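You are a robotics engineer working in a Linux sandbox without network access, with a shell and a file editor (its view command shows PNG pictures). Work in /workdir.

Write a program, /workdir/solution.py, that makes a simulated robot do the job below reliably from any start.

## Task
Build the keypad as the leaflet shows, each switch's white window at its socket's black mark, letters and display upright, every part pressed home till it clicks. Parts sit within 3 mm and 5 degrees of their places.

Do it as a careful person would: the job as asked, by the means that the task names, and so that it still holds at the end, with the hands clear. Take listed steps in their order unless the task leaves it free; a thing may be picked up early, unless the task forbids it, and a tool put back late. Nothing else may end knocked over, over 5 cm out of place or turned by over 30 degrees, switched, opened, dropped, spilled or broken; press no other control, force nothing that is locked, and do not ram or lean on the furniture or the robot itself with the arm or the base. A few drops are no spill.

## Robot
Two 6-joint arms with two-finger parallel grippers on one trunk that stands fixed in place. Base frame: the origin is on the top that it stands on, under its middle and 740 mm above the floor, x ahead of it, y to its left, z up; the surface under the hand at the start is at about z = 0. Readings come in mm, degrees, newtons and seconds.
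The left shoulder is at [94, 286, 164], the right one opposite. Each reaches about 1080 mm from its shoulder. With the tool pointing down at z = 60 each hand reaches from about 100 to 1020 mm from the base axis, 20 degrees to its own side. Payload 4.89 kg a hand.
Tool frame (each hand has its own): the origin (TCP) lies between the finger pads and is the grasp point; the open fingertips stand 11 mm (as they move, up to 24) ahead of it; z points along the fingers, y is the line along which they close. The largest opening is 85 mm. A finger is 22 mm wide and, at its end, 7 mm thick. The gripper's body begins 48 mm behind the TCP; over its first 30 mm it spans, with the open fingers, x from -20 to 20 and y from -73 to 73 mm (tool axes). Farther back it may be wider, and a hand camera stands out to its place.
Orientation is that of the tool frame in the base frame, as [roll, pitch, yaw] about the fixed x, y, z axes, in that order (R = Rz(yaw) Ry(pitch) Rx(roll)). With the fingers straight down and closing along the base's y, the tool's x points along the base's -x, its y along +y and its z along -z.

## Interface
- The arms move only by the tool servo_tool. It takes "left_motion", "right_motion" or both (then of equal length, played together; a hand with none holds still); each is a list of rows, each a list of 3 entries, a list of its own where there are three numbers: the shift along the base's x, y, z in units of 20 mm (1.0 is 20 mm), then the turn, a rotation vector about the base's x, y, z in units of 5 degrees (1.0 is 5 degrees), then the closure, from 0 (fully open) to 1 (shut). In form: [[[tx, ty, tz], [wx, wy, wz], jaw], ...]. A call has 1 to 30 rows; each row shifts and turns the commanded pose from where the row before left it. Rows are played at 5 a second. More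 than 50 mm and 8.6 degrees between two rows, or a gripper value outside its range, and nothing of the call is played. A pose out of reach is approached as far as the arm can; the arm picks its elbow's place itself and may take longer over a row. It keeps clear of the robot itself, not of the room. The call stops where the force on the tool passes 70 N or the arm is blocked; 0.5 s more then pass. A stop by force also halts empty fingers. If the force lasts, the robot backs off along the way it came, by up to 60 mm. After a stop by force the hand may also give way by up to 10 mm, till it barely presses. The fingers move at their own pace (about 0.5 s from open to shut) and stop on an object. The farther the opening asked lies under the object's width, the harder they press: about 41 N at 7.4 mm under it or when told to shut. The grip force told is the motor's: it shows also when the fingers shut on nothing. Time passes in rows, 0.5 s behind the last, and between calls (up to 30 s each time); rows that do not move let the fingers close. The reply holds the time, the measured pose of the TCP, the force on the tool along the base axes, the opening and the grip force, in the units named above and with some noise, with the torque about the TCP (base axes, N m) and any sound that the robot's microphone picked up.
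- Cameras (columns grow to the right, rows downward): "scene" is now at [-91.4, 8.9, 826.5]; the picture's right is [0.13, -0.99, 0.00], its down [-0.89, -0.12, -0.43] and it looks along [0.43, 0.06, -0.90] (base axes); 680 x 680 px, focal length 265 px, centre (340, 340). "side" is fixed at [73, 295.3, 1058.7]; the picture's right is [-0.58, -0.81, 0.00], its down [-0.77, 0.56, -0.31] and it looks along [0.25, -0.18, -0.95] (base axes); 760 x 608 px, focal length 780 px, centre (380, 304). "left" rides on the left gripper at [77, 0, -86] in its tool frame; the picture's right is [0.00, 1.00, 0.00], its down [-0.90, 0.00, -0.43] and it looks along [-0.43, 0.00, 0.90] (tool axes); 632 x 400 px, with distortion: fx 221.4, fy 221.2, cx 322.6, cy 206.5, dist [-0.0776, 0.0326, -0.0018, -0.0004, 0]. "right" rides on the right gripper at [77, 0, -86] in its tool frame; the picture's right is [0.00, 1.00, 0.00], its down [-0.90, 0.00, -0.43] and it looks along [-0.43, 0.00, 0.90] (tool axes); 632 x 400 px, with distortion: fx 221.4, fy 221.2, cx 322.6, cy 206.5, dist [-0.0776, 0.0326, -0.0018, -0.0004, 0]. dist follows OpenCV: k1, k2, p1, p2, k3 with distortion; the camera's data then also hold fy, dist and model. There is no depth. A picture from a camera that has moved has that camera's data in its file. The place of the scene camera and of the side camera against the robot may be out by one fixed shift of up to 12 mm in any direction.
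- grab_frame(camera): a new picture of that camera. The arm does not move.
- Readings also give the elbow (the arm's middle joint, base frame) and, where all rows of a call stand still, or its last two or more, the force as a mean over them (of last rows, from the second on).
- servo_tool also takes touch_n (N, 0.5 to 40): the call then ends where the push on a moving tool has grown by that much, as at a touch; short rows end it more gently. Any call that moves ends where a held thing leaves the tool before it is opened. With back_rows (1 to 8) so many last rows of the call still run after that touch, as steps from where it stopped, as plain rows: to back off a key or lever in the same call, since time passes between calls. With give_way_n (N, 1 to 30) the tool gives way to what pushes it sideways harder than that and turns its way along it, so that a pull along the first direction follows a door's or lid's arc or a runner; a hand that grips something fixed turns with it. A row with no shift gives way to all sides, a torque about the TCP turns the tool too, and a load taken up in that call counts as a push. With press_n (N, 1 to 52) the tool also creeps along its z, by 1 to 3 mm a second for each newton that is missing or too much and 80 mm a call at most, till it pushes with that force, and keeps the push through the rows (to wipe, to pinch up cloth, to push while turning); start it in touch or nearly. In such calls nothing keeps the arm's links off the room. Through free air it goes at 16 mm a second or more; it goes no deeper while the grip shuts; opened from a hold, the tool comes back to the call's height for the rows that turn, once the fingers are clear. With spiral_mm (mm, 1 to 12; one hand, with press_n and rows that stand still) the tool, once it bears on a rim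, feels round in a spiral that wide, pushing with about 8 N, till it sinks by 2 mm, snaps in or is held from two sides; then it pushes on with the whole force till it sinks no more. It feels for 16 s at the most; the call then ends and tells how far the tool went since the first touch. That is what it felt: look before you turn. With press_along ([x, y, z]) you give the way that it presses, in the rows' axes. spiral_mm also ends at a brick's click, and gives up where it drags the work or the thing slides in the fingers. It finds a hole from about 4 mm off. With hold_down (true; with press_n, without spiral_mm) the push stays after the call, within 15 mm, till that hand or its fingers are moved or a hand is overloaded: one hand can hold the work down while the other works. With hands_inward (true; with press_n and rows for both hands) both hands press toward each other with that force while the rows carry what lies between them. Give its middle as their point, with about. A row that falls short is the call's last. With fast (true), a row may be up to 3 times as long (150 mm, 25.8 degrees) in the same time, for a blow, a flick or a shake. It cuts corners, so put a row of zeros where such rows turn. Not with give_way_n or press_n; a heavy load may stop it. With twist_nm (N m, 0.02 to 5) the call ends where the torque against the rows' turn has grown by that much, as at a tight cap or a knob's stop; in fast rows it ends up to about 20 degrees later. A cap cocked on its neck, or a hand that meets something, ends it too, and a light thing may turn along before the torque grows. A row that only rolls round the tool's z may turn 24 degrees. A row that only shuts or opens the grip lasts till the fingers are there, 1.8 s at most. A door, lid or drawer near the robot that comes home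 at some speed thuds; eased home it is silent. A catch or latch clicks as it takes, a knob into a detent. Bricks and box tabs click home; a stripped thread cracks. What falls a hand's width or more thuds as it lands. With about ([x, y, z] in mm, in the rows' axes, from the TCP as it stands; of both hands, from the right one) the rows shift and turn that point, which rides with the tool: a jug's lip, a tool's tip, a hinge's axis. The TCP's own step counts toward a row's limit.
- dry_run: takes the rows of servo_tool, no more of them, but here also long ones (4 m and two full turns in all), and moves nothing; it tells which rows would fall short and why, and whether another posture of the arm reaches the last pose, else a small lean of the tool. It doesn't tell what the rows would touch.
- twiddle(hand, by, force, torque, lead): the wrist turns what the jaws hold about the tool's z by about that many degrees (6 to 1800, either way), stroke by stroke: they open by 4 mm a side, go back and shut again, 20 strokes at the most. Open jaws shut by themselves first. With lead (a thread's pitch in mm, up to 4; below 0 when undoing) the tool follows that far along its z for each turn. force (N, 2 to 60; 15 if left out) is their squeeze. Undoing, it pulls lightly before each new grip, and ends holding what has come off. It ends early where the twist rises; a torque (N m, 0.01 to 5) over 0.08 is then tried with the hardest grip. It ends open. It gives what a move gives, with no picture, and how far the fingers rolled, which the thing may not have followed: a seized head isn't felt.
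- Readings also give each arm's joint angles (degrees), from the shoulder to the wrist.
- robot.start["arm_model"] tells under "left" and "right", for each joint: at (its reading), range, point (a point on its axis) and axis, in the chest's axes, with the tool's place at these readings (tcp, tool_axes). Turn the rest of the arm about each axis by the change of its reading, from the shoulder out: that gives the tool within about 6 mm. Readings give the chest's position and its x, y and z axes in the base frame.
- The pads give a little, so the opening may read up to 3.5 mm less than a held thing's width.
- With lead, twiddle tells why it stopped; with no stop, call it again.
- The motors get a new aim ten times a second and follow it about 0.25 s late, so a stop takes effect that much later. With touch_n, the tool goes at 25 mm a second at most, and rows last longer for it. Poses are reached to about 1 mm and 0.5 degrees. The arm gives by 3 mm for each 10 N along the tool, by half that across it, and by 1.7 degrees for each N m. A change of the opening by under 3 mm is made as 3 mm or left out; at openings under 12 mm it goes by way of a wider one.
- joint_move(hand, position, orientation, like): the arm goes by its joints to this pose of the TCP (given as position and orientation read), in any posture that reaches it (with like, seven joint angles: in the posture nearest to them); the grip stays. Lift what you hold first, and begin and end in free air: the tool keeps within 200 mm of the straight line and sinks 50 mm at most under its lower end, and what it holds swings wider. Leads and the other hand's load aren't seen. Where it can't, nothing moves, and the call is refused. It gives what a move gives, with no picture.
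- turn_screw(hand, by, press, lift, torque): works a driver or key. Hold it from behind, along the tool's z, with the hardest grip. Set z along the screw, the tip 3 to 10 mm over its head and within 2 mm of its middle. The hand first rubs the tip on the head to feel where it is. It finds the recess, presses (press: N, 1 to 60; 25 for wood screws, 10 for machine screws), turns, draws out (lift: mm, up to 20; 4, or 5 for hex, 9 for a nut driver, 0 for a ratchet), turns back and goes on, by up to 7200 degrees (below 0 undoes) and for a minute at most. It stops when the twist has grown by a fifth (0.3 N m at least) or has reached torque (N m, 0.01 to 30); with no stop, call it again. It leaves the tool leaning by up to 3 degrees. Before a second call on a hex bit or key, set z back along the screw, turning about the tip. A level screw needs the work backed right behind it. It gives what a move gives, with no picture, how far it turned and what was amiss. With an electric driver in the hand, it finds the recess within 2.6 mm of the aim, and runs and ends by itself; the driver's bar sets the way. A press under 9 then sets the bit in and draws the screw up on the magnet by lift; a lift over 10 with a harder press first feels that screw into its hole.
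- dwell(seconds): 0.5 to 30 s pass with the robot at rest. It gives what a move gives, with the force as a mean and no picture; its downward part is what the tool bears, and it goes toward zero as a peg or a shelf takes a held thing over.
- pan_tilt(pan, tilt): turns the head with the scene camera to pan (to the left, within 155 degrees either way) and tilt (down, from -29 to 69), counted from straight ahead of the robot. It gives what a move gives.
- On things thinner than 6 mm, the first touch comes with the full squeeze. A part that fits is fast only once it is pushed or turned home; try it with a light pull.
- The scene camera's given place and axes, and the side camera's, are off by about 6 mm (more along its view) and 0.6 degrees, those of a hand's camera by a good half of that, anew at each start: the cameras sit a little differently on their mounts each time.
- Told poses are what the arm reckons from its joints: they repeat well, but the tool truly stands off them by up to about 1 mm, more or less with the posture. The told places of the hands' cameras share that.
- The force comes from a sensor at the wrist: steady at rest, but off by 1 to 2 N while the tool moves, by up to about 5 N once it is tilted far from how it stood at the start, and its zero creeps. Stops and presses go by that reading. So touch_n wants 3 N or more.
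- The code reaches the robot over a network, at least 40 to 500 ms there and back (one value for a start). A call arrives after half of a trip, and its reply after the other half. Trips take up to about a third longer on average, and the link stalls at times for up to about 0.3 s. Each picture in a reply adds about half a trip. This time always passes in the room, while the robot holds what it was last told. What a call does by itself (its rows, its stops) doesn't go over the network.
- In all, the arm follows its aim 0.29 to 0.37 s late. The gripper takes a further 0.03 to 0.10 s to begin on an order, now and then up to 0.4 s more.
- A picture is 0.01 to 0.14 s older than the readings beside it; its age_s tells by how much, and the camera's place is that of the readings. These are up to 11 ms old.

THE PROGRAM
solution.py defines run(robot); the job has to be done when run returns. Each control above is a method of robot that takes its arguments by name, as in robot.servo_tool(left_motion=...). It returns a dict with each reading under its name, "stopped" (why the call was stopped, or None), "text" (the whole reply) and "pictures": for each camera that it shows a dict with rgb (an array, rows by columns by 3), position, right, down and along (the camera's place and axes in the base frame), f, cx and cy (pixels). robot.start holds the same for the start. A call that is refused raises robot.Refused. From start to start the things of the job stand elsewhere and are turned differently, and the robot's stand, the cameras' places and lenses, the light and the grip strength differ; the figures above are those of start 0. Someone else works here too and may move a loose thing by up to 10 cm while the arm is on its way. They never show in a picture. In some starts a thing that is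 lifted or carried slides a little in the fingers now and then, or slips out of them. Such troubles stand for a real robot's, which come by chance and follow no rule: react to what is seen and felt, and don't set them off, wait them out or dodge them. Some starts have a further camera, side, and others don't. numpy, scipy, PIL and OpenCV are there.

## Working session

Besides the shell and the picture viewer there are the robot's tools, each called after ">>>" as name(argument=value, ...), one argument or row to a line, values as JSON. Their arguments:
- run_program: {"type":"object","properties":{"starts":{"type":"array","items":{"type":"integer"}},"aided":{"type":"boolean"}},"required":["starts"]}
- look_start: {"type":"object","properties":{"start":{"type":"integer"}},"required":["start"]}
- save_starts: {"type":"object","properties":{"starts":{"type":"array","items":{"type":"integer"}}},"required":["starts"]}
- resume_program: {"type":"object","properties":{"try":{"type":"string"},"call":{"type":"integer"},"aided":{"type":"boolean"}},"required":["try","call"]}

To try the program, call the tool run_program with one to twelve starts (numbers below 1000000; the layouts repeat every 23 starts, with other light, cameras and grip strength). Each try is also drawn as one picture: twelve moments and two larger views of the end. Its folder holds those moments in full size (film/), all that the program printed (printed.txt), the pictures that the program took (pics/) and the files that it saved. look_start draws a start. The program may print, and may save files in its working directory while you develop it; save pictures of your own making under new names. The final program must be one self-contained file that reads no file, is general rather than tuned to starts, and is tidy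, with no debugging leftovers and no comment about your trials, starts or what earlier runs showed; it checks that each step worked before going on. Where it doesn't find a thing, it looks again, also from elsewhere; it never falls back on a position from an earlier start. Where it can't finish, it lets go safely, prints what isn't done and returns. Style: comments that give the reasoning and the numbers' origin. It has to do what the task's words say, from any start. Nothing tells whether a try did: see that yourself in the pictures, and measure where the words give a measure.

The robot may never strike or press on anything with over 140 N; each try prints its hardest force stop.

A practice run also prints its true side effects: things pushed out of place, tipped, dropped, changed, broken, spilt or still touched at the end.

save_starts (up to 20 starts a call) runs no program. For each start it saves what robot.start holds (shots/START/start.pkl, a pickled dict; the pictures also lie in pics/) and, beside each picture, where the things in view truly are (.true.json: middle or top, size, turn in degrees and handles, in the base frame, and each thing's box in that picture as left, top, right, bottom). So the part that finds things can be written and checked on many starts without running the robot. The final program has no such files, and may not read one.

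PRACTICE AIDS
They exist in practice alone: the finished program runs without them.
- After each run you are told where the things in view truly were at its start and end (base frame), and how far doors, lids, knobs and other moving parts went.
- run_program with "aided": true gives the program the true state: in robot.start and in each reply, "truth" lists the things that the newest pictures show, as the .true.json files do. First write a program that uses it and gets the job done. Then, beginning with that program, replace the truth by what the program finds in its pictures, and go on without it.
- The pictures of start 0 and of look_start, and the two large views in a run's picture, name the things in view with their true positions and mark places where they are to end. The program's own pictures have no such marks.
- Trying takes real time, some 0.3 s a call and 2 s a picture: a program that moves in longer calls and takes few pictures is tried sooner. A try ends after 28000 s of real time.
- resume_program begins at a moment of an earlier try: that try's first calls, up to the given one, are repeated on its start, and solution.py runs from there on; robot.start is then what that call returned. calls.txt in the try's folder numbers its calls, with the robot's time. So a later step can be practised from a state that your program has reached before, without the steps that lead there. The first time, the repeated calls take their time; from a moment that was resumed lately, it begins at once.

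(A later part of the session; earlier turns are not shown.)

```bash
cd /workdir; cat src/90*.py; cat dev/wrap.py
```

```text
# ------------------------------------------------------------------------- the job

TOUCH = 5.0             # N; the wrist's reading is off by up to 2 N while it moves
HELD_PUSH = 30.0        # N; from about there on a part slides up between the pads
HARDEST_PUSH = 52.0     # N; push fits take up to 45 N, and the robot stops itself at 70
GIVE = 0.4              # mm that the arm yields for each newton of a push


class Job:
    """Builds the keypad a part at a time; a step that fails is undone and begun anew."""

    def __init__(self, robot):
        self.room = Room()
        self.hands = Hands(robot, self.room)
        self.scout, self.planner = Scout(self.hands), Planner(self.hands)
        self.shape = self.hold = None       # of the part in the hand
        self.doubted = []                   # steps whose cap has been taken off again to be looked at

    def build(self):
        self.scout.clear_the_view()
        for _ in range(3):
            try:
                self.scout.look_round()
                break
            except Setback as setback:
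                print(f"looking round: {setback}")
                say("SETBACK0", setback)  # dev
        else:
            raise DeadEnd("the bench could not be surveyed")
        for step in STEPS:
            self.fit(step)
            self.room.fitted.append(step)

    def fit(self, step):
        """Fits a part. Only a snap that was heard, and then the part seen in its place, count."""
        hands, scout = self.hands, self.scout
        hands.snapped, scout.last_seen, self.room.margin, presses = False, None, LEAFLET_MARGIN, 0
        for _ in range(16):
            try:
                say("==", step.name, "t", hands.reply["time_s"])  # dev
                spot = scout.find(step)
                if self.is_in_place(spot, step) and (hands.snapped or presses < 2):
                    say("  AT HOME", hands.snapped)  # dev
                    self.room.spots.remove(spot)
                    if hands.snapped:
                        return
                else:
                    rest = self.pick(spot, step)
                    if rest is not None:
                        self.set_down(step.colour, rest)
                        continue
                    presses = 0
                    self.insert(step)
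                if not hands.snapped:
                    presses += 1
                    self.press_with_tips(step)
                view = hands.picture(hands.active)
                if not shows_colour(view, scout.white[view.hand], step, self.room.home(step)):
                    say("  after", shows_colour.share)  # dev
                    raise Setback("it is not to be seen in its place")
                say("  after", shows_colour.share)  # dev
                return
            except Setback as setback:
                print(f"{step.name}: {setback}")
                say("SETBACK", setback)  # dev
                self.recover(step)
        raise DeadEnd(f"{step.name} could not be fitted")

    def is_in_place(self, spot, step):
        shift, turn = change(self.room.home(step), spot.frame)
        return norm(shift) < 3.5 and tilt_of(spot.frame) < 8 and (step.shape.round or norm(turn) < 10)

    def recover(self, step):
        """Gets the hand up and empty again."""
        hands, hand = self.hands, self.hands.active
        self.scout.last_seen = apply(hands.tool(hand), (0, 0, fingertip(0))) * [1, 1, 0]
        for _ in range(3):
            try:
                if not self.is_holding():
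                    self.forget_part()
                elif hands.snapped:         # it is fast, and would take the case along
                    self.let_go()
                hands.shift(hand, UP * max(0, 85 - hands.tool(hand)[2, 3]), step=8)
                if self.is_holding():
                    frame = hands.tool(hand) @ self.hold
                    frame[:3, 3] -= apply(frame, self.shape.middle)
                    self.set_down(step.colour, moved(frame, -self.shape.lowest(frame) * UP))
                self.forget_part()
                return hands.grip(hand, AJAR)
            except Setback as setback:
                print(f"{step.name}: {setback}")
                say("SETBACK2", setback)  # dev
        raise DeadEnd(f"{step.name} could not be set down")

    # -- taking and setting down

    def is_holding(self):
        return self.hold is not None and self.hands.width(self.hands.active) > 8

    def forget_part(self):
        self.shape = self.hold = self.hands.load[self.hands.active] = None

    def check_grip(self):
        if not self.is_holding():
            raise Setback("it slipped out of the fingers")

    def go_to_gate(self, hand, tools):
        """Goes to the gate of the first of the poses that the arm can get to; gives its number."""
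        for number, tool in enumerate(itertools.islice(tools, 6)):
            if legs := self.hands.plan(hand, gate(tool), beyond=[tool]):
                self.hands.follow(hand, legs)
                return number
        raise Setback("the arm has no way there")

    def pick(self, spot, step):
        """Takes up a part in the best way that the arm agrees to.

        Gives the pose to set it down in, or None if it can be fitted as it is held.
        """
        hands, shape = self.hands, spot.shape
        for grasp in itertools.islice(self.planner.grasps(spot, step), 10):
            hand, tool = grasp.hand, spot.frame @ inv(grasp.hold)
            hands.use(hand)
            spot.failed.append(tool)
            if legs := hands.plan(hand, gate(tool), beyond=[tool]):
                break
        else:
            self.room.margin = 0.0
            raise Setback("the fingers have no room round it")
        say("  grasp", hand, posture_of(hand, tool).round(), "width", grasp.width, "rest", None if grasp.rest is None else tilt_of(grasp.rest))  # dev
        hands.follow(hand, legs)
        hands.grip(hand, grasp.width + 2 * FINGER_PLAY)

        # A last look from the gate: it may have been moved, and the arm errs differently in each posture.
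        view = hands.picture(hand)
        self.scout.note(view)
        frame, unexplained = track([view], shape, spot.frame, (1.5, 1.5, 0, 0, 0, 0 if shape.round else 3))
        say("  pre", *change(spot.frame, frame), "un", unexplained)  # dev
        _DBG.append((view.index, shape, frame))  # dev
        if shape.letter in EVEN_LETTERS: say("  upright", uprightness(view, shape.letter, frame))  # dev
        tool = frame @ inv(grasp.hold)
        if unexplained > 0.3 or norm(change(spot.frame, frame)[0]) > 3.5:
            raise Setback("it is no longer where it was")
        if shape.letter in EVEN_LETTERS and grasp.rest is None and uprightness(view, shape.letter, frame) < -0.5:
            raise Setback("its letter now seems to stand the other way")
        if self.planner.room_for(hand, [tool], hands.width(hand), self.room.boxes(but=spot))[0] < -1.5:
            raise Setback("something is in the fingers' way")
        hands.settle(hand, moved(tool, 18 * UP), 0.4)
        if shape is SWITCH and grasp.rest is None and tilt_of(frame) < 8:
            error = self.feel_floor(tool) * UP
            frame, tool = moved(frame, error), moved(tool, error)
            hands.settle(hand, tool, 0.2)
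        else:
            self.lower_to(tool)
        say("  at", *change(tool, hands.tool(hand)), hands.force(hand))  # dev
        hands.grip(hand, grasp.width - 2)       # met gently first, then with the whole grip
        hands.grip(hand, 0)
        say("  width", hands.width(hand), hands.reply[hand + "_grip_force"], hands.force(hand))  # dev
        # A good grip reads up to 1.4 mm under the part's width, one on its chamfer less. That is let pass
        # the second time, as the pads may give by 3.5 mm. A part that is only set down may have turned.
        narrowest = 9 if grasp.rest is not None else grasp.width - (1.6 if len(spot.failed) < 2 else 4.5)
        if not narrowest < hands.width(hand) < grasp.width + 1.5:
            hands.grip(hand, grasp.width + 2 * FINGER_PLAY)
            raise Setback("the fingers did not close on it squarely")
        # The pads have centred and squared it; along the fingers it is where it was.
        hold = grasp.hold.copy()
        hold[[0, 2], 3] = (inv(hands.tool(hand)) @ frame)[[0, 2], 3]
        self.shape, self.hold, hands.load[hand], hands.snapped = shape, hold, apply(hold, shape.middle), False
        if spot in self.room.spots:
            self.room.spots.remove(spot)
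        self.log_hold(hands.picture(hand))  # dev
        hands.shift(hand, 8 * UP, step=3, still=0)
        hands.slide(hand, gate(tool), step=10)
        self.check_grip()
        self.log_hold(hands.picture(hand))  # dev
        return grasp.rest

    def lower_to(self, tool, beyond=0.0):
        """Lowers the open fingers round a part, and slowly on by beyond mm till they touch something."""
        hands, hand = self.hands, self.hands.active
        path = line(hands.tool(hand), tool, 3, 6) + line(tool, moved(tool, -beyond * UP), 1.2, 6)
        if not hands.play(hand, path, touch_n=TOUCH) and hands.tool(hand)[2, 3] > tool[2, 3] + 2.2:
            raise Setback("a finger met something")

    def feel_floor(self, tool):
        """How much higher a standing switch is than the arm reckons, from a touch on what is beside it.

        That is level with its foot, or with its flange if it hangs in a tray, or nearly so in a socket.
        """
        hands, hand, seat = self.hands, self.hands.active, SEATS["switch"]
        self.lower_to(tool, seat.grip + 3)
        tips = hands.tool(hand)[2, 3] - fingertip(hands.width(hand))
        over_foot = tips - (tool[2, 3] - fingertip(2 * SWITCH.half[1]) - seat.grip)
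        say("  floor", over_foot)  # dev
        sunk = -seat.home - seat.rest * (tips > PLATE_Z - 4)
        error = min(over_foot, over_foot - sunk, key=abs)
        return error if abs(error) < 1.8 else 0.0

    def log_hold(self, view):  # dev
        if not self.is_holding(): return  # dev
        before = view.tool @ self.hold  # dev
        half = self.hands.width(view.hand) / 2 - 1  # dev
        window = view.project(apply(view.tool, block(-40, 40, -half, half, fingertip(2 * half))))  # dev
        frame, unexplained = track([view], self.shape, before, (1.5, 0, 0, 0, 0, 0), view.tool, window)  # dev
        hold = inv(view.tool) @ frame  # dev
        say("  hold", apply(hold, self.shape.middle) - apply(self.hold, self.shape.middle), self.hands.width(view.hand), "un", unexplained)  # dev
        _DBG.append((view.index, self.shape, before))  # dev

    def let_go(self):
        """Opens the fingers a little and draws them up."""
        hands, hand = self.hands, self.hands.active
        hands.grip(hand, hands.width(hand) + 2 * FINGER_PLAY)
        self.forget_part()
        hands.shift(hand, 40 * UP, step=8)
        hands.asked[hand] = AJAR

    def set_down(self, colour, rest):
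        """Puts the part on a free piece of the bench, in the pose rest but for place and yaw."""
        hands, hand, shape = self.hands, self.hands.active, self.shape
        for _ in range(3):
            rests = self.planner.resting_poses(hand, shape, self.hold, rest, hands.tool(hand)[:3, 3])[::3]
            frame = rests[self.go_to_gate(hand, (r @ inv(self.hold) for r in rests))]
            self.check_grip()
            view = hands.picture(hand)
            self.log_hold(view)  # dev
            self.scout.note(view)
            if min(box.distance(frame[:3, 3]) for box in self.room.boxes()) > 25:
                break
        else:
            raise Setback("there is no free place for it")
        tool = frame @ inv(self.hold)
        hands.settle(hand, moved(tool, 8 * UP), 1)
        hands.slide(hand, moved(tool, -5 * UP), step=1, touch_n=TOUCH - 1.5)
        say("  down", *change(tool, hands.tool(hand)), hands.force(hand), hands.reply["stopped"])  # dev
        self.room.spots.append(Spot(colour, apply(frame, shape.middle), shape))
        self.scout.last_seen = frame[:3, 3]
        self.let_go()

    # -- fitting

    def come_over(self, hand, tools, width):
        """Goes to the gate of the best of some tool poses in the case's frame, and measures the case from there.

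        Gives that pose in the base frame.
        """
        for least in (0.8, 0.5, 0.5):       # once the case has been found anew, fewer edges will do
            within_reach = self.planner.on_case(hand, tools, width)
            tool = within_reach[self.go_to_gate(hand, (self.room.case @ tool for tool in within_reach))]
            view = self.hands.picture(hand)
            self.log_hold(view)  # dev
            if self.scout.measure_case(view, least):
                return self.room.case @ tool
            self.scout.find_case(hand)
        raise Setback("the case cannot be made out")

    def press(self, most):
        """Pushes straight down in steps of 5 N till there is a snap, something slides, or the force is most.

        The arm yields sideways as it pushes, which would drag the case, so that is steered against.
        Ends with the push taken off, and tells whether something slid.
        """
        hands, hand = self.hands, self.hands.active
        unloaded, start = hands.force(hand), hands.tool(hand)[:3, 3]
        asked, force, slid = np.zeros(3), np.zeros(3), False
        while force[2] < most and not hands.snapped and not slid and asked[2] > -GIVE * most - 6:
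            height, shift = hands.tool(hand)[2, 3], np.r_[0.15 * force[:2], -2.0]
            if not hands.shift(hand, shift):
                return True
            asked += shift
            # Under 10 N a part is only finding its way down a chamfer.
            slid = force[2] > 10 and height - hands.tool(hand)[2, 3] > 0.65
            force = hands.force(hand) - unloaded
            say("    push", hands.tool(hand)[:3, 3] - start, force, hands.width(hand), hands.snapped)  # dev
        hands.shift(hand, hands.tool(hand)[:3, 3] - start - asked)
        return slid

    def feel_down(self, goal, rim):
        """Lowers the hand toward goal from over a rim till it touches; gives its height over goal."""
        hands, hand = self.hands, self.hands.active
        if hands.tool(hand)[2, 3] < goal[2, 3] + rim + 5:
            hands.shift(hand, (goal[2, 3] + rim + 7 - hands.tool(hand)[2, 3]) * UP, step=4)
        hands.settle(hand, moved(goal, (rim + 2.5) * UP))
        hands.slide(hand, moved(goal, -4 * UP), step=1, touch_n=TOUCH)
        say("  touch", *change(goal, hands.tool(hand)), hands.force(hand))  # dev
        return hands.tool(hand)[2, 3] - goal[2, 3]

    def find_seat(self, seat, aim):
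        """Gets the held part down into its place, trying the likeliest spot that no miss has ruled out.

        Vision errs by about 0.5 mm along the fingers' width and 0.3 mm across; the place takes a
        part that comes within some 0.8 mm. Heights err by up to 1.5 mm, and by more if the part has
        slid, so where a height leaves doubt the rim itself is felt, with a miss on purpose.
        """
        hands, hand = self.hands, self.hands.active
        offsets = grid(np.arange(-5, 5.1, 0.2), np.arange(-3, 3.1, 0.2), 0)
        chances = (1 + ((offsets[..., :2] / [1.2, 0.7]) ** 2).sum(-1)) ** -2
        axes, depth, rim = level(0, 0, 0, yaw_of(aim)), seat.rim - seat.rest, None
        for _ in range(12):
            offset = offsets.reshape(-1, 3)[cv2.blur(chances, (7, 7)).argmax()]
            height = self.feel_down(moved(aim, apply(axes, offset)), rim or seat.rim)
            reached = apply(inv(axes), change(aim, hands.tool(hand))[0])
            if rim and rim - depth / 2 < height < rim - 0.5:        # on the chamfer: a nudge may see it down
                self.press(7)
                height = hands.tool(hand)[2, 3] - aim[2, 3]
            say("  tried", offset[:2], reached[:2], "h", height)  # dev
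            self.check_grip()
            if hands.snapped or height < (rim - depth / 2 if rim else seat.rim - max(depth / 2, 1.5)):
                return
            if rim is None:
                rim = self.feel_down(moved(aim, apply(axes, (0, 3.5, 0))), max(height, seat.rim))
                say("  rim", rim)  # dev
                if height < rim - 0.5:
                    continue
            chances *= 1 - 0.9 * np.exp(-(((offsets - reached)[..., :2] / 0.8) ** 4).sum(-1))
        raise Setback("it does not go into its place")

    def insert(self, step):
        """Puts the held part in its place, presses it as hard as the grip allows, and lets go."""
        hands, hand = self.hands, self.hands.active
        aim = self.come_over(hand, fitting_tools(step, self.hold), hands.width(hand))
        self.check_grip()
        self.find_seat(SEATS[step.shape.kind], aim)
        slid = not hands.snapped and self.press(HELD_PUSH)
        say("  RESULT", hands.snapped, slid)  # dev
        if slid and not hands.snapped and step.shape.letter and step not in self.doubted:
            self.doubted.append(step)       # a cap that is the wrong way round sinks without a snap
            raise Setback("it did not click, and may be upside down")
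        self.let_go()

    def press_with_tips(self, step):
        """Presses a part home with the shut fingers' tips, which unlike the pads cannot slide on it."""
        hands, seat = self.hands, SEATS[step.shape.kind]
        for lean, hand in itertools.product((0, 10, -10), (hands.active, OTHER[hands.active])):
            if self.planner.on_case(hand, tools := pressing_tools(step, lean), 0):
                break
        hands.use(hand)
        goal = self.come_over(hand, tools, 0)
        hands.grip(hand, 0)
        if -2 < self.feel_down(goal, seat.rim) < seat.rest + 2.5 and self.press(HARDEST_PUSH):
            self.press(HARDEST_PUSH)        # the first push may only have taken it off a ledge
        hands.slide(hand, gate(goal), step=8)
        hands.grip(hand, AJAR)
        say("  RESULT2", hands.snapped)  # dev
        if not hands.snapped:
            raise Setback("it did not click")

    def withdraw(self):
        """Leaves the hands empty and clear of the bench, whatever went before."""
        hands, hand = self.hands, self.hands.active
        if self.is_holding():
            hands.shift(hand, -hands.tool(hand)[2, 3] * UP, step=4, touch_n=TOUCH)
            self.let_go()
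        if hand:
            hands.park(hand)


def run(robot):
    job = Job(robot)
    for stage in (job.build, job.withdraw):
        try:
            stage()
        except (Setback, DeadEnd) as trouble:
            print(f"Stopped: {trouble}.")
            say("STOPPED", trouble)  # dev
    left = [step.name for step in STEPS[len(job.room.fitted):]]
    print(f"Not fitted: {', '.join(left)}." if left else "The keypad is built; every part clicked home.")


# ---- dev wrapper: keeps every view for offline work
np.set_printoptions(precision=1, suppress=True, linewidth=200)
_VIEWS = []
_picture = Hands.picture
def _keep(self, camera):
    v = _picture(self, camera)
    d = dict(v.__dict__); d['blockers'] = [b.__dict__ for b in v.blockers]
    d['rgb'] = cv2.imencode('.png', v.rgb)[1]; d['truth'] = getattr(self.robot, '_truth', None); d['width'] = self.width(v.hand or 'left')
    d['case'] = self.room.case; d['fitted'] = len(self.room.fitted)
    v.index = len(_VIEWS); _VIEWS.append(d); say('  pic', v.index, camera, 'call', self.robot.calls)
    return v
Hands.picture = _keep
_init = Job.__init__
def _note_job(self, robot): _init(self, robot); _KEEP['job'] = self
Job.__init__ = _note_job
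class _Spy:
    def __init__(s, r): s._r = r; s.start = r.start; s.Refused = r.Refused; s._truth = None; s.calls = 0
    def __getattr__(s, n):
        f = getattr(s._r, n)
        def g(**k):
            s.calls += 1; r = f(**k)
            if n == 'grab_frame': s._truth = r.get('truth')
            h = [l for l in r['text'].split('\n') if l.startswith('heard') or 'left the' in l or 'slid' in l]
            if h: say('      !', s.calls, h)
            return r
        return g
_run = run; _T0 = _time.time(); _KEEP = {}
def run(robot):
    try: _run(_Spy(robot))
    except Exception:
        import traceback; say('CRASH', traceback.format_exc()); raise
    finally:
        j = _KEEP.pop('job'); names = {id(s): n for n, s in dict(CAPS, switch=SWITCH, display=DISPLAY, knob=KNOB).items()}
        _pickle.dump(dict(views=_VIEWS, mount=j.hands.mount, case=j.room.case, leaflet=j.room.leaflet, bench=j.room.bench, white=j.scout.white,
                          dbg=[(i, names[id(s)], f) for i, s, f in _DBG]), open('views.pkl', 'wb')); say('real', _time.time() - _T0, 'cpu', _time.process_time())
```

```bash
cd /workdir; ls runs | tail -12; grep -n "dry run\|no route\|SETBACK\|STOPPED" runs/024_start143/log.txt | cut -c1-260 | head -60
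```

```text
023_start134
023_start135
023_start136
023_start137
024_start139
024_start140
024_start141
024_start142
024_start143
024_start144
024_start145
024_start146
173:SETBACK test drop
276:SETBACK test drop
374:SETBACK test drop
454:SETBACK test drop
473:    no route left [  95.  667.  263.  -30.  109. -150.] [  -0.  552.  186.  -12.  100. -141.] [10.9 19.5]
484:    no route left [  88.  676.  186.  -13.   97. -153.] [ 88. 269. 157.  34.  97. -10.] [ 5.4 24.6]
485:    no route left [  88.  676.  186.  -13.   97. -153.] [105. 289. 157.  34.  99. -12.] [ 5.4 45.3]
486:    no route left [  88.  676.  186.  -13.   97. -153.] [121. 301. 157.  34. 101. -16.] [ 5.4 59.4]
487:    no route left [  88.  676.  186.  -13.   97. -153.] [106. 305. 197.  34.  98. -12.] [ 5.4 60.7]
488:    no route left [  88.  676.  186.  -13.   97. -153.] [136. 305. 157.  33. 103. -20.] [ 5.4 66.7]
489:    no route left [  88.  676.  186.  -13.   97. -153.] [122. 317. 197.  34. 100. -15.] [ 5.4 74.6]
498:    no route left [  87.  723.  297.  -15.   92. -173.] [  99.  347.  186.   -3.  105. -101.] [17.6  2.9]
499:    no route left [  87.  723.  297.  -15.   92. -173.] [  97.  304.  228.   -8.  102. -124.] [17.6  8.1]
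502:    dry run: 23 right hand would fall short: row 2, 3, 4 (row 2: the arm would meet the other arm; short by 69.0 mm and 9.0 degrees; another posture of the arm reaches the last pose) [-145.  380.  330.    0.   90.    0.] [235.3]
503:    dry run: 23 right hand would fall short: row 2, 3, 4 (row 2: the arm would meet the other arm; short by 69.0 mm and 9.0 degrees; another posture of the arm reaches the last pose) [-145.  380.  330.    0.   90.    0.] [235.3]
504:SETBACK the right arm has no clear way
506:    dry run: 23 right hand would fall short: row 2, 3, 4 (row 2: the arm would meet the other arm; short by 69.0 mm and 9.0 degrees; another posture of the arm reaches the last pose) [-145.  380.  330.    0.   90.    0.] [235.3]
507:    dry run: 23 right hand would fall short: row 2, 3, 4 (row 2: the arm would meet the other arm; short by 69.0 mm and 9.0 degrees; another posture of the arm reaches the last pose) [-145.  380.  330.    0.   90.    0.] [235.3]
508:SETBACK the right arm has no clear way
510:    dry run: 23 right hand would fall short: row 2, 3, 4 (row 2: the arm would meet the other arm; short by 69.0 mm and 9.0 degrees; another posture of the arm reaches the last pose) [-145.  380.  330.    0.   90.    0.] [235.3]
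511:    dry run: 23 right hand would fall short: row 2, 3, 4 (row 2: the arm would meet the other arm; short by 69.0 mm and 9.0 degrees; another posture of the arm reaches the last pose) [-145.  380.  330.    0.   90.    0.] [235.3]
512:SETBACK the right arm has no clear way
514:    dry run: 23 right hand would fall short: row 2, 3, 4 (row 2: the arm would meet the other arm; short by 69.0 mm and 9.0 degrees; another posture of the arm reaches the last pose) [-145.  380.  330.    0.   90.    0.] [235.3]
515:    dry run: 23 right hand would fall short: row 2, 3, 4 (row 2: the arm would meet the other arm; short by 69.0 mm and 9.0 degrees; another posture of the arm reaches the last pose) [-145.  380.  330.    0.   90.    0.] [235.3]
516:SETBACK the right arm has no clear way
518:    dry run: 23 right hand would fall short: row 2, 3, 4 (row 2: the arm would meet the other arm; short by 69.0 mm and 9.0 degrees; another posture of the arm reaches the last pose) [-145.  380.  330.    0.   90.    0.] [235.3]
519:    dry run: 23 right hand would fall short: row 2, 3, 4 (row 2: the arm would meet the other arm; short by 69.0 mm and 9.0 degrees; another posture of the arm reaches the last pose) [-145.  380.  330.    0.   90.    0.] [235.3]
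520:SETBACK the right arm has no clear way
522:    dry run: 23 right hand would fall short: row 2, 3, 4 (row 2: the arm would meet the other arm; short by 69.0 mm and 9.0 degrees; another posture of the arm reaches the last pose) [-145.  380.  330.    0.   90.    0.] [235.3]
523:    dry run: 23 right hand would fall short: row 2, 3, 4 (row 2: the arm would meet the other arm; short by 69.0 mm and 9.0 degrees; another posture of the arm reaches the last pose) [-145.  380.  330.    0.   90.    0.] [235.3]
524:SETBACK the right arm has no clear way
526:    dry run: 23 right hand would fall short: row 2, 3, 4 (row 2: the arm would meet the other arm; short by 69.0 mm and 9.0 degrees; another posture of the arm reaches the last pose) [-145.  380.  330.    0.   90.    0.] [235.3]
527:    dry run: 23 right hand would fall short: row 2, 3, 4 (row 2: the arm would meet the other arm; short by 69.0 mm and 9.0 degrees; another posture of the arm reaches the last pose) [-145.  380.  330.    0.   90.    0.] [235.3]
528:SETBACK the right arm has no clear way
530:    dry run: 23 right hand would fall short: row 2, 3, 4 (row 2: the arm would meet the other arm; short by 69.0 mm and 9.0 degrees; another posture of the arm reaches the last pose) [-145.  380.  330.    0.   90.    0.] [235.3]
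531:    dry run: 23 right hand would fall short: row 2, 3, 4 (row 2: the arm would meet the other arm; short by 69.0 mm and 9.0 degrees; another posture of the arm reaches the last pose) [-145.  380.  330.    0.   90.    0.] [235.3]
532:SETBACK the right arm has no clear way
534:    dry run: 23 right hand would fall short: row 2, 3, 4 (row 2: the arm would meet the other arm; short by 69.0 mm and 9.0 degrees; another posture of the arm reaches the last pose) [-145.  380.  330.    0.   90.    0.] [235.3]
535:    dry run: 23 right hand would fall short: row 2, 3, 4 (row 2: the arm would meet the other arm; short by 69.0 mm and 9.0 degrees; another posture of the arm reaches the last pose) [-145.  380.  330.    0.   90.    0.] [235.3]
536:SETBACK the right arm has no clear way
538:    dry run: 23 right hand would fall short: row 2, 3, 4 (row 2: the arm would meet the other arm; short by 69.0 mm and 9.0 degrees; another posture of the arm reaches the last pose) [-145.  380.  330.    0.   90.    0.] [235.3]
539:    dry run: 23 right hand would fall short: row 2, 3, 4 (row 2: the arm would meet the other arm; short by 69.0 mm and 9.0 degrees; another posture of the arm reaches the last pose) [-145.  380.  330.    0.   90.    0.] [235.3]
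540:SETBACK the right arm has no clear way
542:    dry run: 23 right hand would fall short: row 2, 3, 4 (row 2: the arm would meet the other arm; short by 69.0 mm and 9.0 degrees; another posture of the arm reaches the last pose) [-145.  380.  330.    0.   90.    0.] [235.3]
543:    dry run: 23 right hand would fall short: row 2, 3, 4 (row 2: the arm would meet the other arm; short by 69.0 mm and 9.0 degrees; another posture of the arm reaches the last pose) [-145.  380.  330.    0.   90.    0.] [235.3]
544:SETBACK the right arm has no clear way
546:    dry run: 23 right hand would fall short: row 2, 3, 4 (row 2: the arm would meet the other arm; short by 69.0 mm and 9.0 degrees; another posture of the arm reaches the last pose) [-145.  380.  330.    0.   90.    0.] [235.3]
547:    dry run: 23 right hand would fall short: row 2, 3, 4 (row 2: the arm would meet the other arm; short by 69.0 mm and 9.0 degrees; another posture of the arm reaches the last pose) [-145.  380.  330.    0.   90.    0.] [235.3]
548:SETBACK the right arm has no clear way
550:    dry run: 23 right hand would fall short: row 2, 3, 4 (row 2: the arm would meet the other arm; short by 69.0 mm and 9.0 degrees; another posture of the arm reaches the last pose) [-145.  380.  330.    0.   90.    0.] [235.3]
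551:    dry run: 23 right hand would fall short: row 2, 3, 4 (row 2: the arm would meet the other arm; short by 69.0 mm and 9.0 degrees; another posture of the arm reaches the last pose) [-145.  380.  330.    0.   90.    0.] [235.3]
552:SETBACK the right arm has no clear way
554:    dry run: 23 right hand would fall short: row 2, 3, 4 (row 2: the arm would meet the other arm; short by 69.0 mm and 9.0 degrees; another posture of the arm reaches the last pose) [-145.  380.  330.    0.   90.    0.] [235.3]
555:    dry run: 23 right hand would fall short: row 2, 3, 4 (row 2: the arm would meet the other arm; short by 69.0 mm and 9.0 degrees; another posture of the arm reaches the last pose) [-145.  380.  330.    0.   90.    0.] [235.3]
556:SETBACK the right arm has no clear way
558:    dry run: 23 right hand would fall short: row 2, 3, 4 (row 2: the arm would meet the other arm; short by 69.0 mm and 9.0 degrees; another posture of the arm reaches the last pose) [-145.  380.  330.    0.   90.    0.] [235.3]
559:    dry run: 23 right hand would fall short: row 2, 3, 4 (row 2: the arm would meet the other arm; short by 69.0 mm and 9.0 degrees; another posture of the arm reaches the last pose) [-145.  380.  330.    0.   90.    0.] [235.3]
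560:SETBACK the right arm has no clear way
576:SETBACK test drop
685:SETBACK the left arm did not get there (stopped in row 12 (left hand): the held thing left the tool; the commanded pose is now the measured one)
```

```bash
cd /workdir; cat dev/lib.py; cat dev/ed.py; cat dev/t8.py; cat dev/sumlog.py
```

```text
"""exec the src modules into one namespace (dev lines kept)"""
import glob,sys,types
S=types.ModuleType('S'); sys.modules['S']=S
for f in sorted(glob.glob('/workdir/src/*.py')): exec(compile(open(f).read(),f,'exec'),S.__dict__)
globals().update({k:v for k,v in S.__dict__.items() if not k.startswith('__')})
np.set_printoptions(precision=2,suppress=True,linewidth=170)
import pickle
S.say=say=lambda *a: None
def _box(d):
    b=Box.__new__(Box); b.__dict__.update(d); return b
class Run:
    def __init__(s,name):
        s.dir=sorted(glob.glob(f'/workdir/runs/{name}') or glob.glob(f'/workdir/runs/{name}*'))[-1]; s.d=pickle.load(open(s.dir+'/views.pkl','rb')); s.n=len(s.d['views'])
    def __getitem__(s,i):
        d=dict(s.d['views'][i]); v=View.__new__(View); v.__dict__.update(d); v.rgb=cv2.imdecode(d['rgb'],1); v.blockers=[_box(b) for b in d['blockers']]; v.index=i
        if v.hand and 'mount' in s.d: v.frame=v.told@s.d['mount'][v.hand]
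        return v
def room_of(r,v):
    room=Room(); room.case=v.case; room.bench=r.d['bench']; room.leaflet=r.d['leaflet']
    if isinstance(v.fitted,int): room.fitted=STEPS[:v.fitted]
    else: room.fitted=STEPS[:len(v.fitted)+sum(h[2]>17.5 and a in SOCKETS and h[0]>8.5 for a,h in v.fitted.items())]
    return room
def sheet(ims,cols,name='a',gamma=.75):
    h=max(i.shape[0] for i in ims); w=max(i.shape[1] for i in ims)
    ims=[np.pad(i,((0,h-i.shape[0]),(0,w-i.shape[1]),(0,0))) for i in ims]
    while len(ims)%cols: ims.append(ims[0]*0)
    im=np.vstack([np.hstack(ims[k:k+cols]) for k in range(0,len(ims),cols)])
    cv2.imwrite(f'/workdir/tmp/{name}.png',(255*(np.clip(im,0,255)/255.)**gamma).astype(np.uint8)[...,::-1])
def label(im,t,at=(3,12),c=(255,255,255)):
    im=np.ascontiguousarray(im); cv2.putText(im,str(t),at,0,.42,(0,0,0),3); cv2.putText(im,str(t),at,0,.42,c); return im
def sub(f,a,b):
    f='/workdir/src/'+f; s=open(f).read(); assert s.count(a)==1,(f,a,s.count(a)); open(f,'w').write(s.replace(a,b))
from lib import *
import time
r=Run('023_start127'); v=r[172]; room=room_of(r,v); room.doubt=4
class FR: pass
fr=FR(); T=v.tool
fr.start={'right_position':T[:3,3],'right_orientation':Rotation.from_matrix(T[:3,:3]).as_euler('xyz',degrees=True),'left_grip_width':30,'right_grip_width':30}
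P0=Skeleton('left',PARKED).tools[0]
fr.start.update(left_position=P0[:3,3],left_orientation=Rotation.from_matrix(P0[:3,:3]).as_euler('xyz',degrees=True))
h=Hands(fr,room); h.active='right'; P=Planner(h)
def show(name,step,F,n=2):
    sp=Spot(step.colour,apply(F,step.shape.middle),step.shape); sp.frame=F; t=time.time(); out=[]
    for g in itertools.islice(P.grasps(sp,step),n):
        tool=F@inv(g.hold); m=apply(g.hold,step.shape.middle)
        out.append(f"{g.hand[0]} lean {180-tilt_of(tool):.0f} w{g.width:.1f} aside {m[0]:.0f} depth {fingertip(g.width)-m[2]:.1f} ->{None if g.rest is None else round(tilt_of(g.rest))}")
    print(name,out,'%.1fs'%(time.time()-t))
def lying(shape,x,y,yaw,tilt,spin=0):
    F=shape.at_rest((x,y,0),yaw,tilt,spin); return moved(F,-shape.lowest(F)*UP)
if __name__=='__main__':
    W=STEPS[10]
    for d in (4,-2,-5):
        room.doubt=d; show(f'leaflet {d}',W,lying(W.shape,403,-271,171,180))
    room.doubt=4
    for st in (W,STEPS[8],STEPS[17],STEPS[0]):
        for tilt in st.shape.tilts[1:]:
            for spin in ((0,90) if st.shape is DISPLAY else (0,)):
                show(f'{st.shape.kind} {tilt} {spin}',st,lying(st.shape,420,-480,40,tilt,spin))
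    H=room.home(W)
    for spin in (0,90,180): show(f'own place {spin}',W,H@level(0,0,1,spin))
    room.fitted=STEPS[:3]
    show('diamond',STEPS[3],SWITCH.at_rest(apply(room.case,(62,-19,4)),yaw_of(room.case)+90,88,45))
    show('head',STEPS[3],SWITCH.at_rest(apply(room.case,(62,-19,2.3)),yaw_of(room.case)+90,180,0))
    for spin in (0,90,180): show(f'own place {spin}',STEPS[3],room.home(STEPS[3])@level(0,0,1.2,spin))
"""python sumlog.py RUNPREFIX [-v] : what was unusual in each try"""
import re,sys,glob,numpy as np
np.set_printoptions(precision=1,suppress=True)
def vec(l,k=0): return np.array(re.findall(r'\[([^\]]*)\]',l)[k].split(),float)
for d in sorted(glob.glob(f'/workdir/runs/{sys.argv[1]}*'),key=lambda d:(d.split('_')[0],int(d.split('start')[-1]))):
    try: L=open(d+'/log.txt').read().split('\n')
    except OSError: print(d,'no log'); continue
    steps=[['start',[],0,0]]; after=[]; dry=0
    for l in L:
        s=l.strip(); cur=steps[-1]
        if s.startswith('=='): steps.append([s[7:].split(' t ')[0],[],0,0])
        elif s.startswith('tried'): cur[2]+=1
        elif s.startswith('pic'): cur[3]+=1
        elif s.startswith('dry run'): dry+=1
        elif s.startswith('grasp') and 'None' not in s: cur[1].append('stage>'+s.split('rest')[1].strip())
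        elif s.startswith('seen') and float(s.split('tilt')[1].split()[0])>10: cur[1].append('T'+s.split('tilt')[1].split()[0].split('.')[0])
        elif s.startswith('after'):
            if float(s.split()[-1])<.4 or ('white' in cur[0] and float(s.split()[-1])<.8): cur[1].append(s[:50])
        elif s.startswith('width') and 'switch' in cur[0] and not 14.2<float(s.split()[1])<14.7 and not any('stage' in e for e in cur[1]): cur[1].append(s[:10])
        elif s.startswith('RESULT2'): cur[1].append('tips'+s[7:9])
        elif s.startswith('stop:'): cur[1].append(re.sub(r'stopped in row \d+ |the force on the tool passed its |\(the readings.*|; the commanded.*','',s)[:70])
        elif s.startswith('SETBACK'): cur[1].append('SB'+s[7:60])
        elif s.startswith(('STOPPED','CRASH','gone','no route','find case','AT HOME','not at home')) and not (len(steps)==1 and s.startswith('find case')): cur[1].append(s[:70])
        elif s.startswith('!') and 'snap' not in s and 'left the tool' not in s: cur[1].append(s[:70])
    print('##',d.split('/')[-1],L[-2][:40],'dry',dry,'tries',''.join(str(min(s[2],9)) for s in steps[1:]),'pics',sum(s[3] for s in steps))
    plain=[n for n,ev,t,p in steps if ev==['stage>0.0']]; tips=[n for n,ev,t,p in steps if ev==['tips T']]
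    print('    staged',len(plain),'tips',len(tips))
    for n,ev,t,p in steps:
        if (ev and ev not in(['stage>0.0'],['tips T'])) or t>4: print('   ',n,f'({p}p,{t}t)',' | '.join(ev)[:300 if '-v' not in sys.argv else 3000])
```

```bash
cd /workdir; sed -n 455,503p runs/024_start143/log.txt | cut -c1-200; sed -n 560,580p runs/024_start143/log.txt | cut -c1-200;  sed -n '685,$p' runs/024_start143/log.txt | cut -c1-200 | head -150 | grep -v "no route" | head -90
```

```text
== the display t 1663.7
  pic 151 right call 866
  not at home 0.0
  pic 152 right call 869
  pic 153 right call 872
  pic 154 right call 875
  pic 155 right call 878
  pic 156 right call 881
  pic 157 left call 886
  pic 158 left call 889
  pic 159 left call 892
  pic 160 right call 900
  pic 161 right call 904
  pic 162 right call 907
  pic 163 right call 910
  pic 164 right call 914
  pic 165 right call 918
  pic 166 left call 926
    no route left [  95.  667.  263.  -30.  109. -150.] [  -0.  552.  186.  -12.  100. -141.] [10.9 19.5]
  pic 167 left call 932
  pic 168 left call 936
  pic 169 left call 939
  pic 170 left call 942
  pic 171 left call 945
  pic 172 right call 953
  pic 173 right call 958
  pic 174 right call 961
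  pic 175 right call 964
  pic 176 left call 971
    no route left [  88.  676.  186.  -13.   97. -153.] [ 88. 269. 157.  34.  97. -10.] [ 5.4 24.6]
    no route left [  88.  676.  186.  -13.   97. -153.] [105. 289. 157.  34.  99. -12.] [ 5.4 45.3]
    no route left [  88.  676.  186.  -13.   97. -153.] [121. 301. 157.  34. 101. -16.] [ 5.4 59.4]
    no route left [  88.  676.  186.  -13.   97. -153.] [106. 305. 197.  34.  98. -12.] [ 5.4 60.7]
    no route left [  88.  676.  186.  -13.   97. -153.] [136. 305. 157.  33. 103. -20.] [ 5.4 66.7]
    no route left [  88.  676.  186.  -13.   97. -153.] [122. 317. 197.  34. 100. -15.] [ 5.4 74.6]
  pic 177 right call 981
  pic 178 right call 985
   gone teal [177.6  33.4  31.3]
  pic 179 right call 989
  pic 180 right call 992
  pic 181 left call 999
  pic 182 right call 1008
  pic 183 left call 1017
    no route left [  87.  723.  297.  -15.   92. -173.] [  99.  347.  186.   -3.  105. -101.] [17.6  2.9]
    no route left [  87.  723.  297.  -15.   92. -173.] [  97.  304.  228.   -8.  102. -124.] [17.6  8.1]
  pic 184 left call 1021
  pic 185 right call 1030
    dry run: 23 right hand would fall short: row 2, 3, 4 (row 2: the arm would meet the other arm; short by 69.0 mm and 9.0 degrees; another posture of the arm reaches the last pose) [-145.  380.  330
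    dry run: 23 right hand would fall short: row 2, 3, 4 (row 2: the arm would meet the other arm; short by 69.0 mm and 9.0 degrees; another posture of the arm reaches the last pose) [-145.  380.  330
SETBACK the right arm has no clear way
GAVEUP the display could not be fitted
== the blue cap t 2221.3
  pic 186 right call 1094
  pic 187 right call 1099
  seen blue cap [ 564.2 -266.    -0.3] yaw -146.36 tilt 0.75 un 0.02 lead 1.56 size 18.39
  grasp right [  2. 507.  27.  -0.  90. -32.] width 18.0 rest None
  pic 188 right call 1105
  pre [0.1 0.3 0. ] [ 0.   0.  -0.7] un 0.01
  at [-0.   0.5  0.2] [-0.   0.2  0.4] [-0.3  1.  -0.1]
  width 17.3 40.3 [-0.3  1.  -0.7]
  pic 189 right call 1113
  hold [ 0.1 -0.   0. ] 17.3 un 0.02
  pic 190 right call 1116
  hold [ 0.4 -0.   0. ] 17.3 un 0.01
TESTDROP the blue cap [183.9 -52.6  93. ] 74.61
SETBACK test drop
== the blue cap t 2282.7
  pic 191 right call 1126
  not at home 0.0
  pic 192 right call 1129
SETBACK the left arm did not get there (stopped in row 12 (left hand): the held thing left the tool; the commanded pose is now the measured one)
      ! 1298 ['heard: thud']
== the pink cap t 2603.3
  pic 224 left call 1302
  not at home 0.0
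  pic 225 left call 1305
  pic 226 left call 1308
  pic 227 left call 1311
  pic 228 left call 1314
  pic 229 left call 1317
  pic 230 left call 1320
  pic 231 left call 1323
  pic 232 left call 1326
  pic 233 right call 1331
  pic 234 right call 1334
  pic 235 right call 1338
  pic 236 right call 1342
  pic 237 right call 1346
  pic 238 left call 1355
  pic 239 left call 1360
  pic 240 left call 1363
  pic 241 left call 1367
  pic 242 left call 1372
  pic 243 right call 1381
  pic 244 right call 1386
  pic 245 left call 1393
  pic 246 right call 1404
  pic 247 right call 1410
  pic 248 right call 1413
  pic 249 right call 1416
  pic 250 right call 1419
   gone teal [177.1  32.3  31.3]
  pic 251 left call 1427
  pic 252 left call 1432
  pic 253 right call 1440
  pic 254 left call 1449
    dry run: 23 left hand would fall short: row 2, 3, 4 (row 2: the arm would meet the other arm; short by 69.0 mm and 9.0 degrees; another posture of the arm reaches the last pose) [-145.  380.  330.
    dry run: 23 left hand would fall short: row 2, 3, 4 (row 2: the arm would meet the other arm; short by 69.0 mm and 9.0 degrees; another posture of the arm reaches the last pose) [-145.  380.  330.
SETBACK the left arm has no clear way
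== the pink cap t 3014.8
    dry run: 23 left hand would fall short: row 2, 3, 4 (row 2: the arm would meet the other arm; short by 69.0 mm and 9.0 degrees; another posture of the arm reaches the last pose) [-145.  380.  330.
    dry run: 23 left hand would fall short: row 2, 3, 4 (row 2: the arm would meet the other arm; short by 69.0 mm and 9.0 degrees; another posture of the arm reaches the last pose) [-145.  380.  330.
SETBACK the left arm has no clear way
== the pink cap t 3018.7
    dry run: 23 left hand would fall short: row 2, 3, 4 (row 2: the arm would meet the other arm; short by 69.0 mm and 9.0 degrees; another posture of the arm reaches the last pose) [-145.  380.  330.
    dry run: 23 left hand would fall short: row 2, 3, 4 (row 2: the arm would meet the other arm; short by 69.0 mm and 9.0 degrees; another posture of the arm reaches the last pose) [-145.  380.  330.
SETBACK the left arm has no clear way
== the pink cap t 3022.7
    dry run: 23 left hand would fall short: row 2, 3, 4 (row 2: the arm would meet the other arm; short by 69.0 mm and 9.0 degrees; another posture of the arm reaches the last pose) [-145.  380.  330.
    dry run: 23 left hand would fall short: row 2, 3, 4 (row 2: the arm would meet the other arm; short by 69.0 mm and 9.0 degrees; another posture of the arm reaches the last pose) [-145.  380.  330.
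SETBACK the left arm has no clear way
== the pink cap t 3026.7
    dry run: 23 left hand would fall short: row 2, 3, 4 (row 2: the arm would meet the other arm; short by 69.0 mm and 9.0 degrees; another posture of the arm reaches the last pose) [-145.  380.  330.
    dry run: 23 left hand would fall short: row 2, 3, 4 (row 2: the arm would meet the other arm; short by 69.0 mm and 9.0 degrees; another posture of the arm reaches the last pose) [-145.  380.  330.
SETBACK the left arm has no clear way
== the pink cap t 3030.8
    dry run: 23 left hand would fall short: row 2, 3, 4 (row 2: the arm would meet the other arm; short by 69.0 mm and 9.0 degrees; another posture of the arm reaches the last pose) [-145.  380.  330.
    dry run: 23 left hand would fall short: row 2, 3, 4 (row 2: the arm would meet the other arm; short by 69.0 mm and 9.0 degrees; another posture of the arm reaches the last pose) [-145.  380.  330.
SETBACK the left arm has no clear way
== the pink cap t 3034.8
    dry run: 23 left hand would fall short: row 2, 3, 4 (row 2: the arm would meet the other arm; short by 69.0 mm and 9.0 degrees; another posture of the arm reaches the last pose) [-145.  380.  330.
    dry run: 23 left hand would fall short: row 2, 3, 4 (row 2: the arm would meet the other arm; short by 69.0 mm and 9.0 degrees; another posture of the arm reaches the last pose) [-145.  380.  330.
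SETBACK the left arm has no clear way
== the pink cap t 3038.7
    dry run: 23 left hand would fall short: row 2, 3, 4 (row 2: the arm would meet the other arm; short by 69.0 mm and 9.0 degrees; another posture of the arm reaches the last pose) [-145.  380.  330.
    dry run: 23 left hand would fall short: row 2, 3, 4 (row 2: the arm would meet the other arm; short by 69.0 mm and 9.0 degrees; another posture of the arm reaches the last pose) [-145.  380.  330.
SETBACK the left arm has no clear way
== the pink cap t 3042.8
    dry run: 23 left hand would fall short: row 2, 3, 4 (row 2: the arm would meet the other arm; short by 69.0 mm and 9.0 degrees; another posture of the arm reaches the last pose) [-145.  380.  330.
    dry run: 23 left hand would fall short: row 2, 3, 4 (row 2: the arm would meet the other arm; short by 69.0 mm and 9.0 degrees; another posture of the arm reaches the last pose) [-145.  380.  330.
SETBACK the left arm has no clear way
== the pink cap t 3046.9
    dry run: 23 left hand would fall short: row 2, 3, 4 (row 2: the arm would meet the other arm; short by 69.0 mm and 9.0 degrees; another posture of the arm reaches the last pose) [-145.  380.  330.
    dry run: 23 left hand would fall short: row 2, 3, 4 (row 2: the arm would meet the other arm; short by 69.0 mm and 9.0 degrees; another posture of the arm reaches the last pose) [-145.  380.  330.
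SETBACK the left arm has no clear way
== the pink cap t 3051.0
    dry run: 23 left hand would fall short: row 2, 3, 4 (row 2: the arm would meet the other arm; short by 69.0 mm and 9.0 degrees; another posture of the arm reaches the last pose) [-145.  380.  330.
    dry run: 23 left hand would fall short: row 2, 3, 4 (row 2: the arm would meet the other arm; short by 69.0 mm and 9.0 degrees; another posture of the arm reaches the last pose) [-145.  380.  330.
SETBACK the left arm has no clear way
== the pink cap t 3055.0
    dry run: 23 left hand would fall short: row 2, 3, 4 (row 2: the arm would meet the other arm; short by 69.0 mm and 9.0 degrees; another posture of the arm reaches the last pose) [-145.  380.  330.
    dry run: 23 left hand would fall short: row 2, 3, 4 (row 2: the arm would meet the other arm; short by 69.0 mm and 9.0 degrees; another posture of the arm reaches the last pose) [-145.  380.  330.
SETBACK the left arm has no clear way
== the pink cap t 3059.2
    dry run: 23 left hand would fall short: row 2, 3, 4 (row 2: the arm would meet the other arm; short by 69.0 mm and 9.0 degrees; another posture of the arm reaches the last pose) [-145.  380.  330.
    dry run: 23 left hand would fall short: row 2, 3, 4 (row 2: the arm would meet the other arm; short by 69.0 mm and 9.0 degrees; another posture of the arm reaches the last pose) [-145.  380.  330.
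SETBACK the left arm has no clear way
== the pink cap t 3063.3
    dry run: 23 left hand would fall short: row 2, 3, 4 (row 2: the arm would meet the other arm; short by 69.0 mm and 9.0 degrees; another posture of the arm reaches the last pose) [-145.  380.  330.
    dry run: 23 left hand would fall short: row 2, 3, 4 (row 2: the arm would meet the other arm; short by 69.0 mm and 9.0 degrees; another posture of the arm reaches the last pose) [-145.  380.  330.
```

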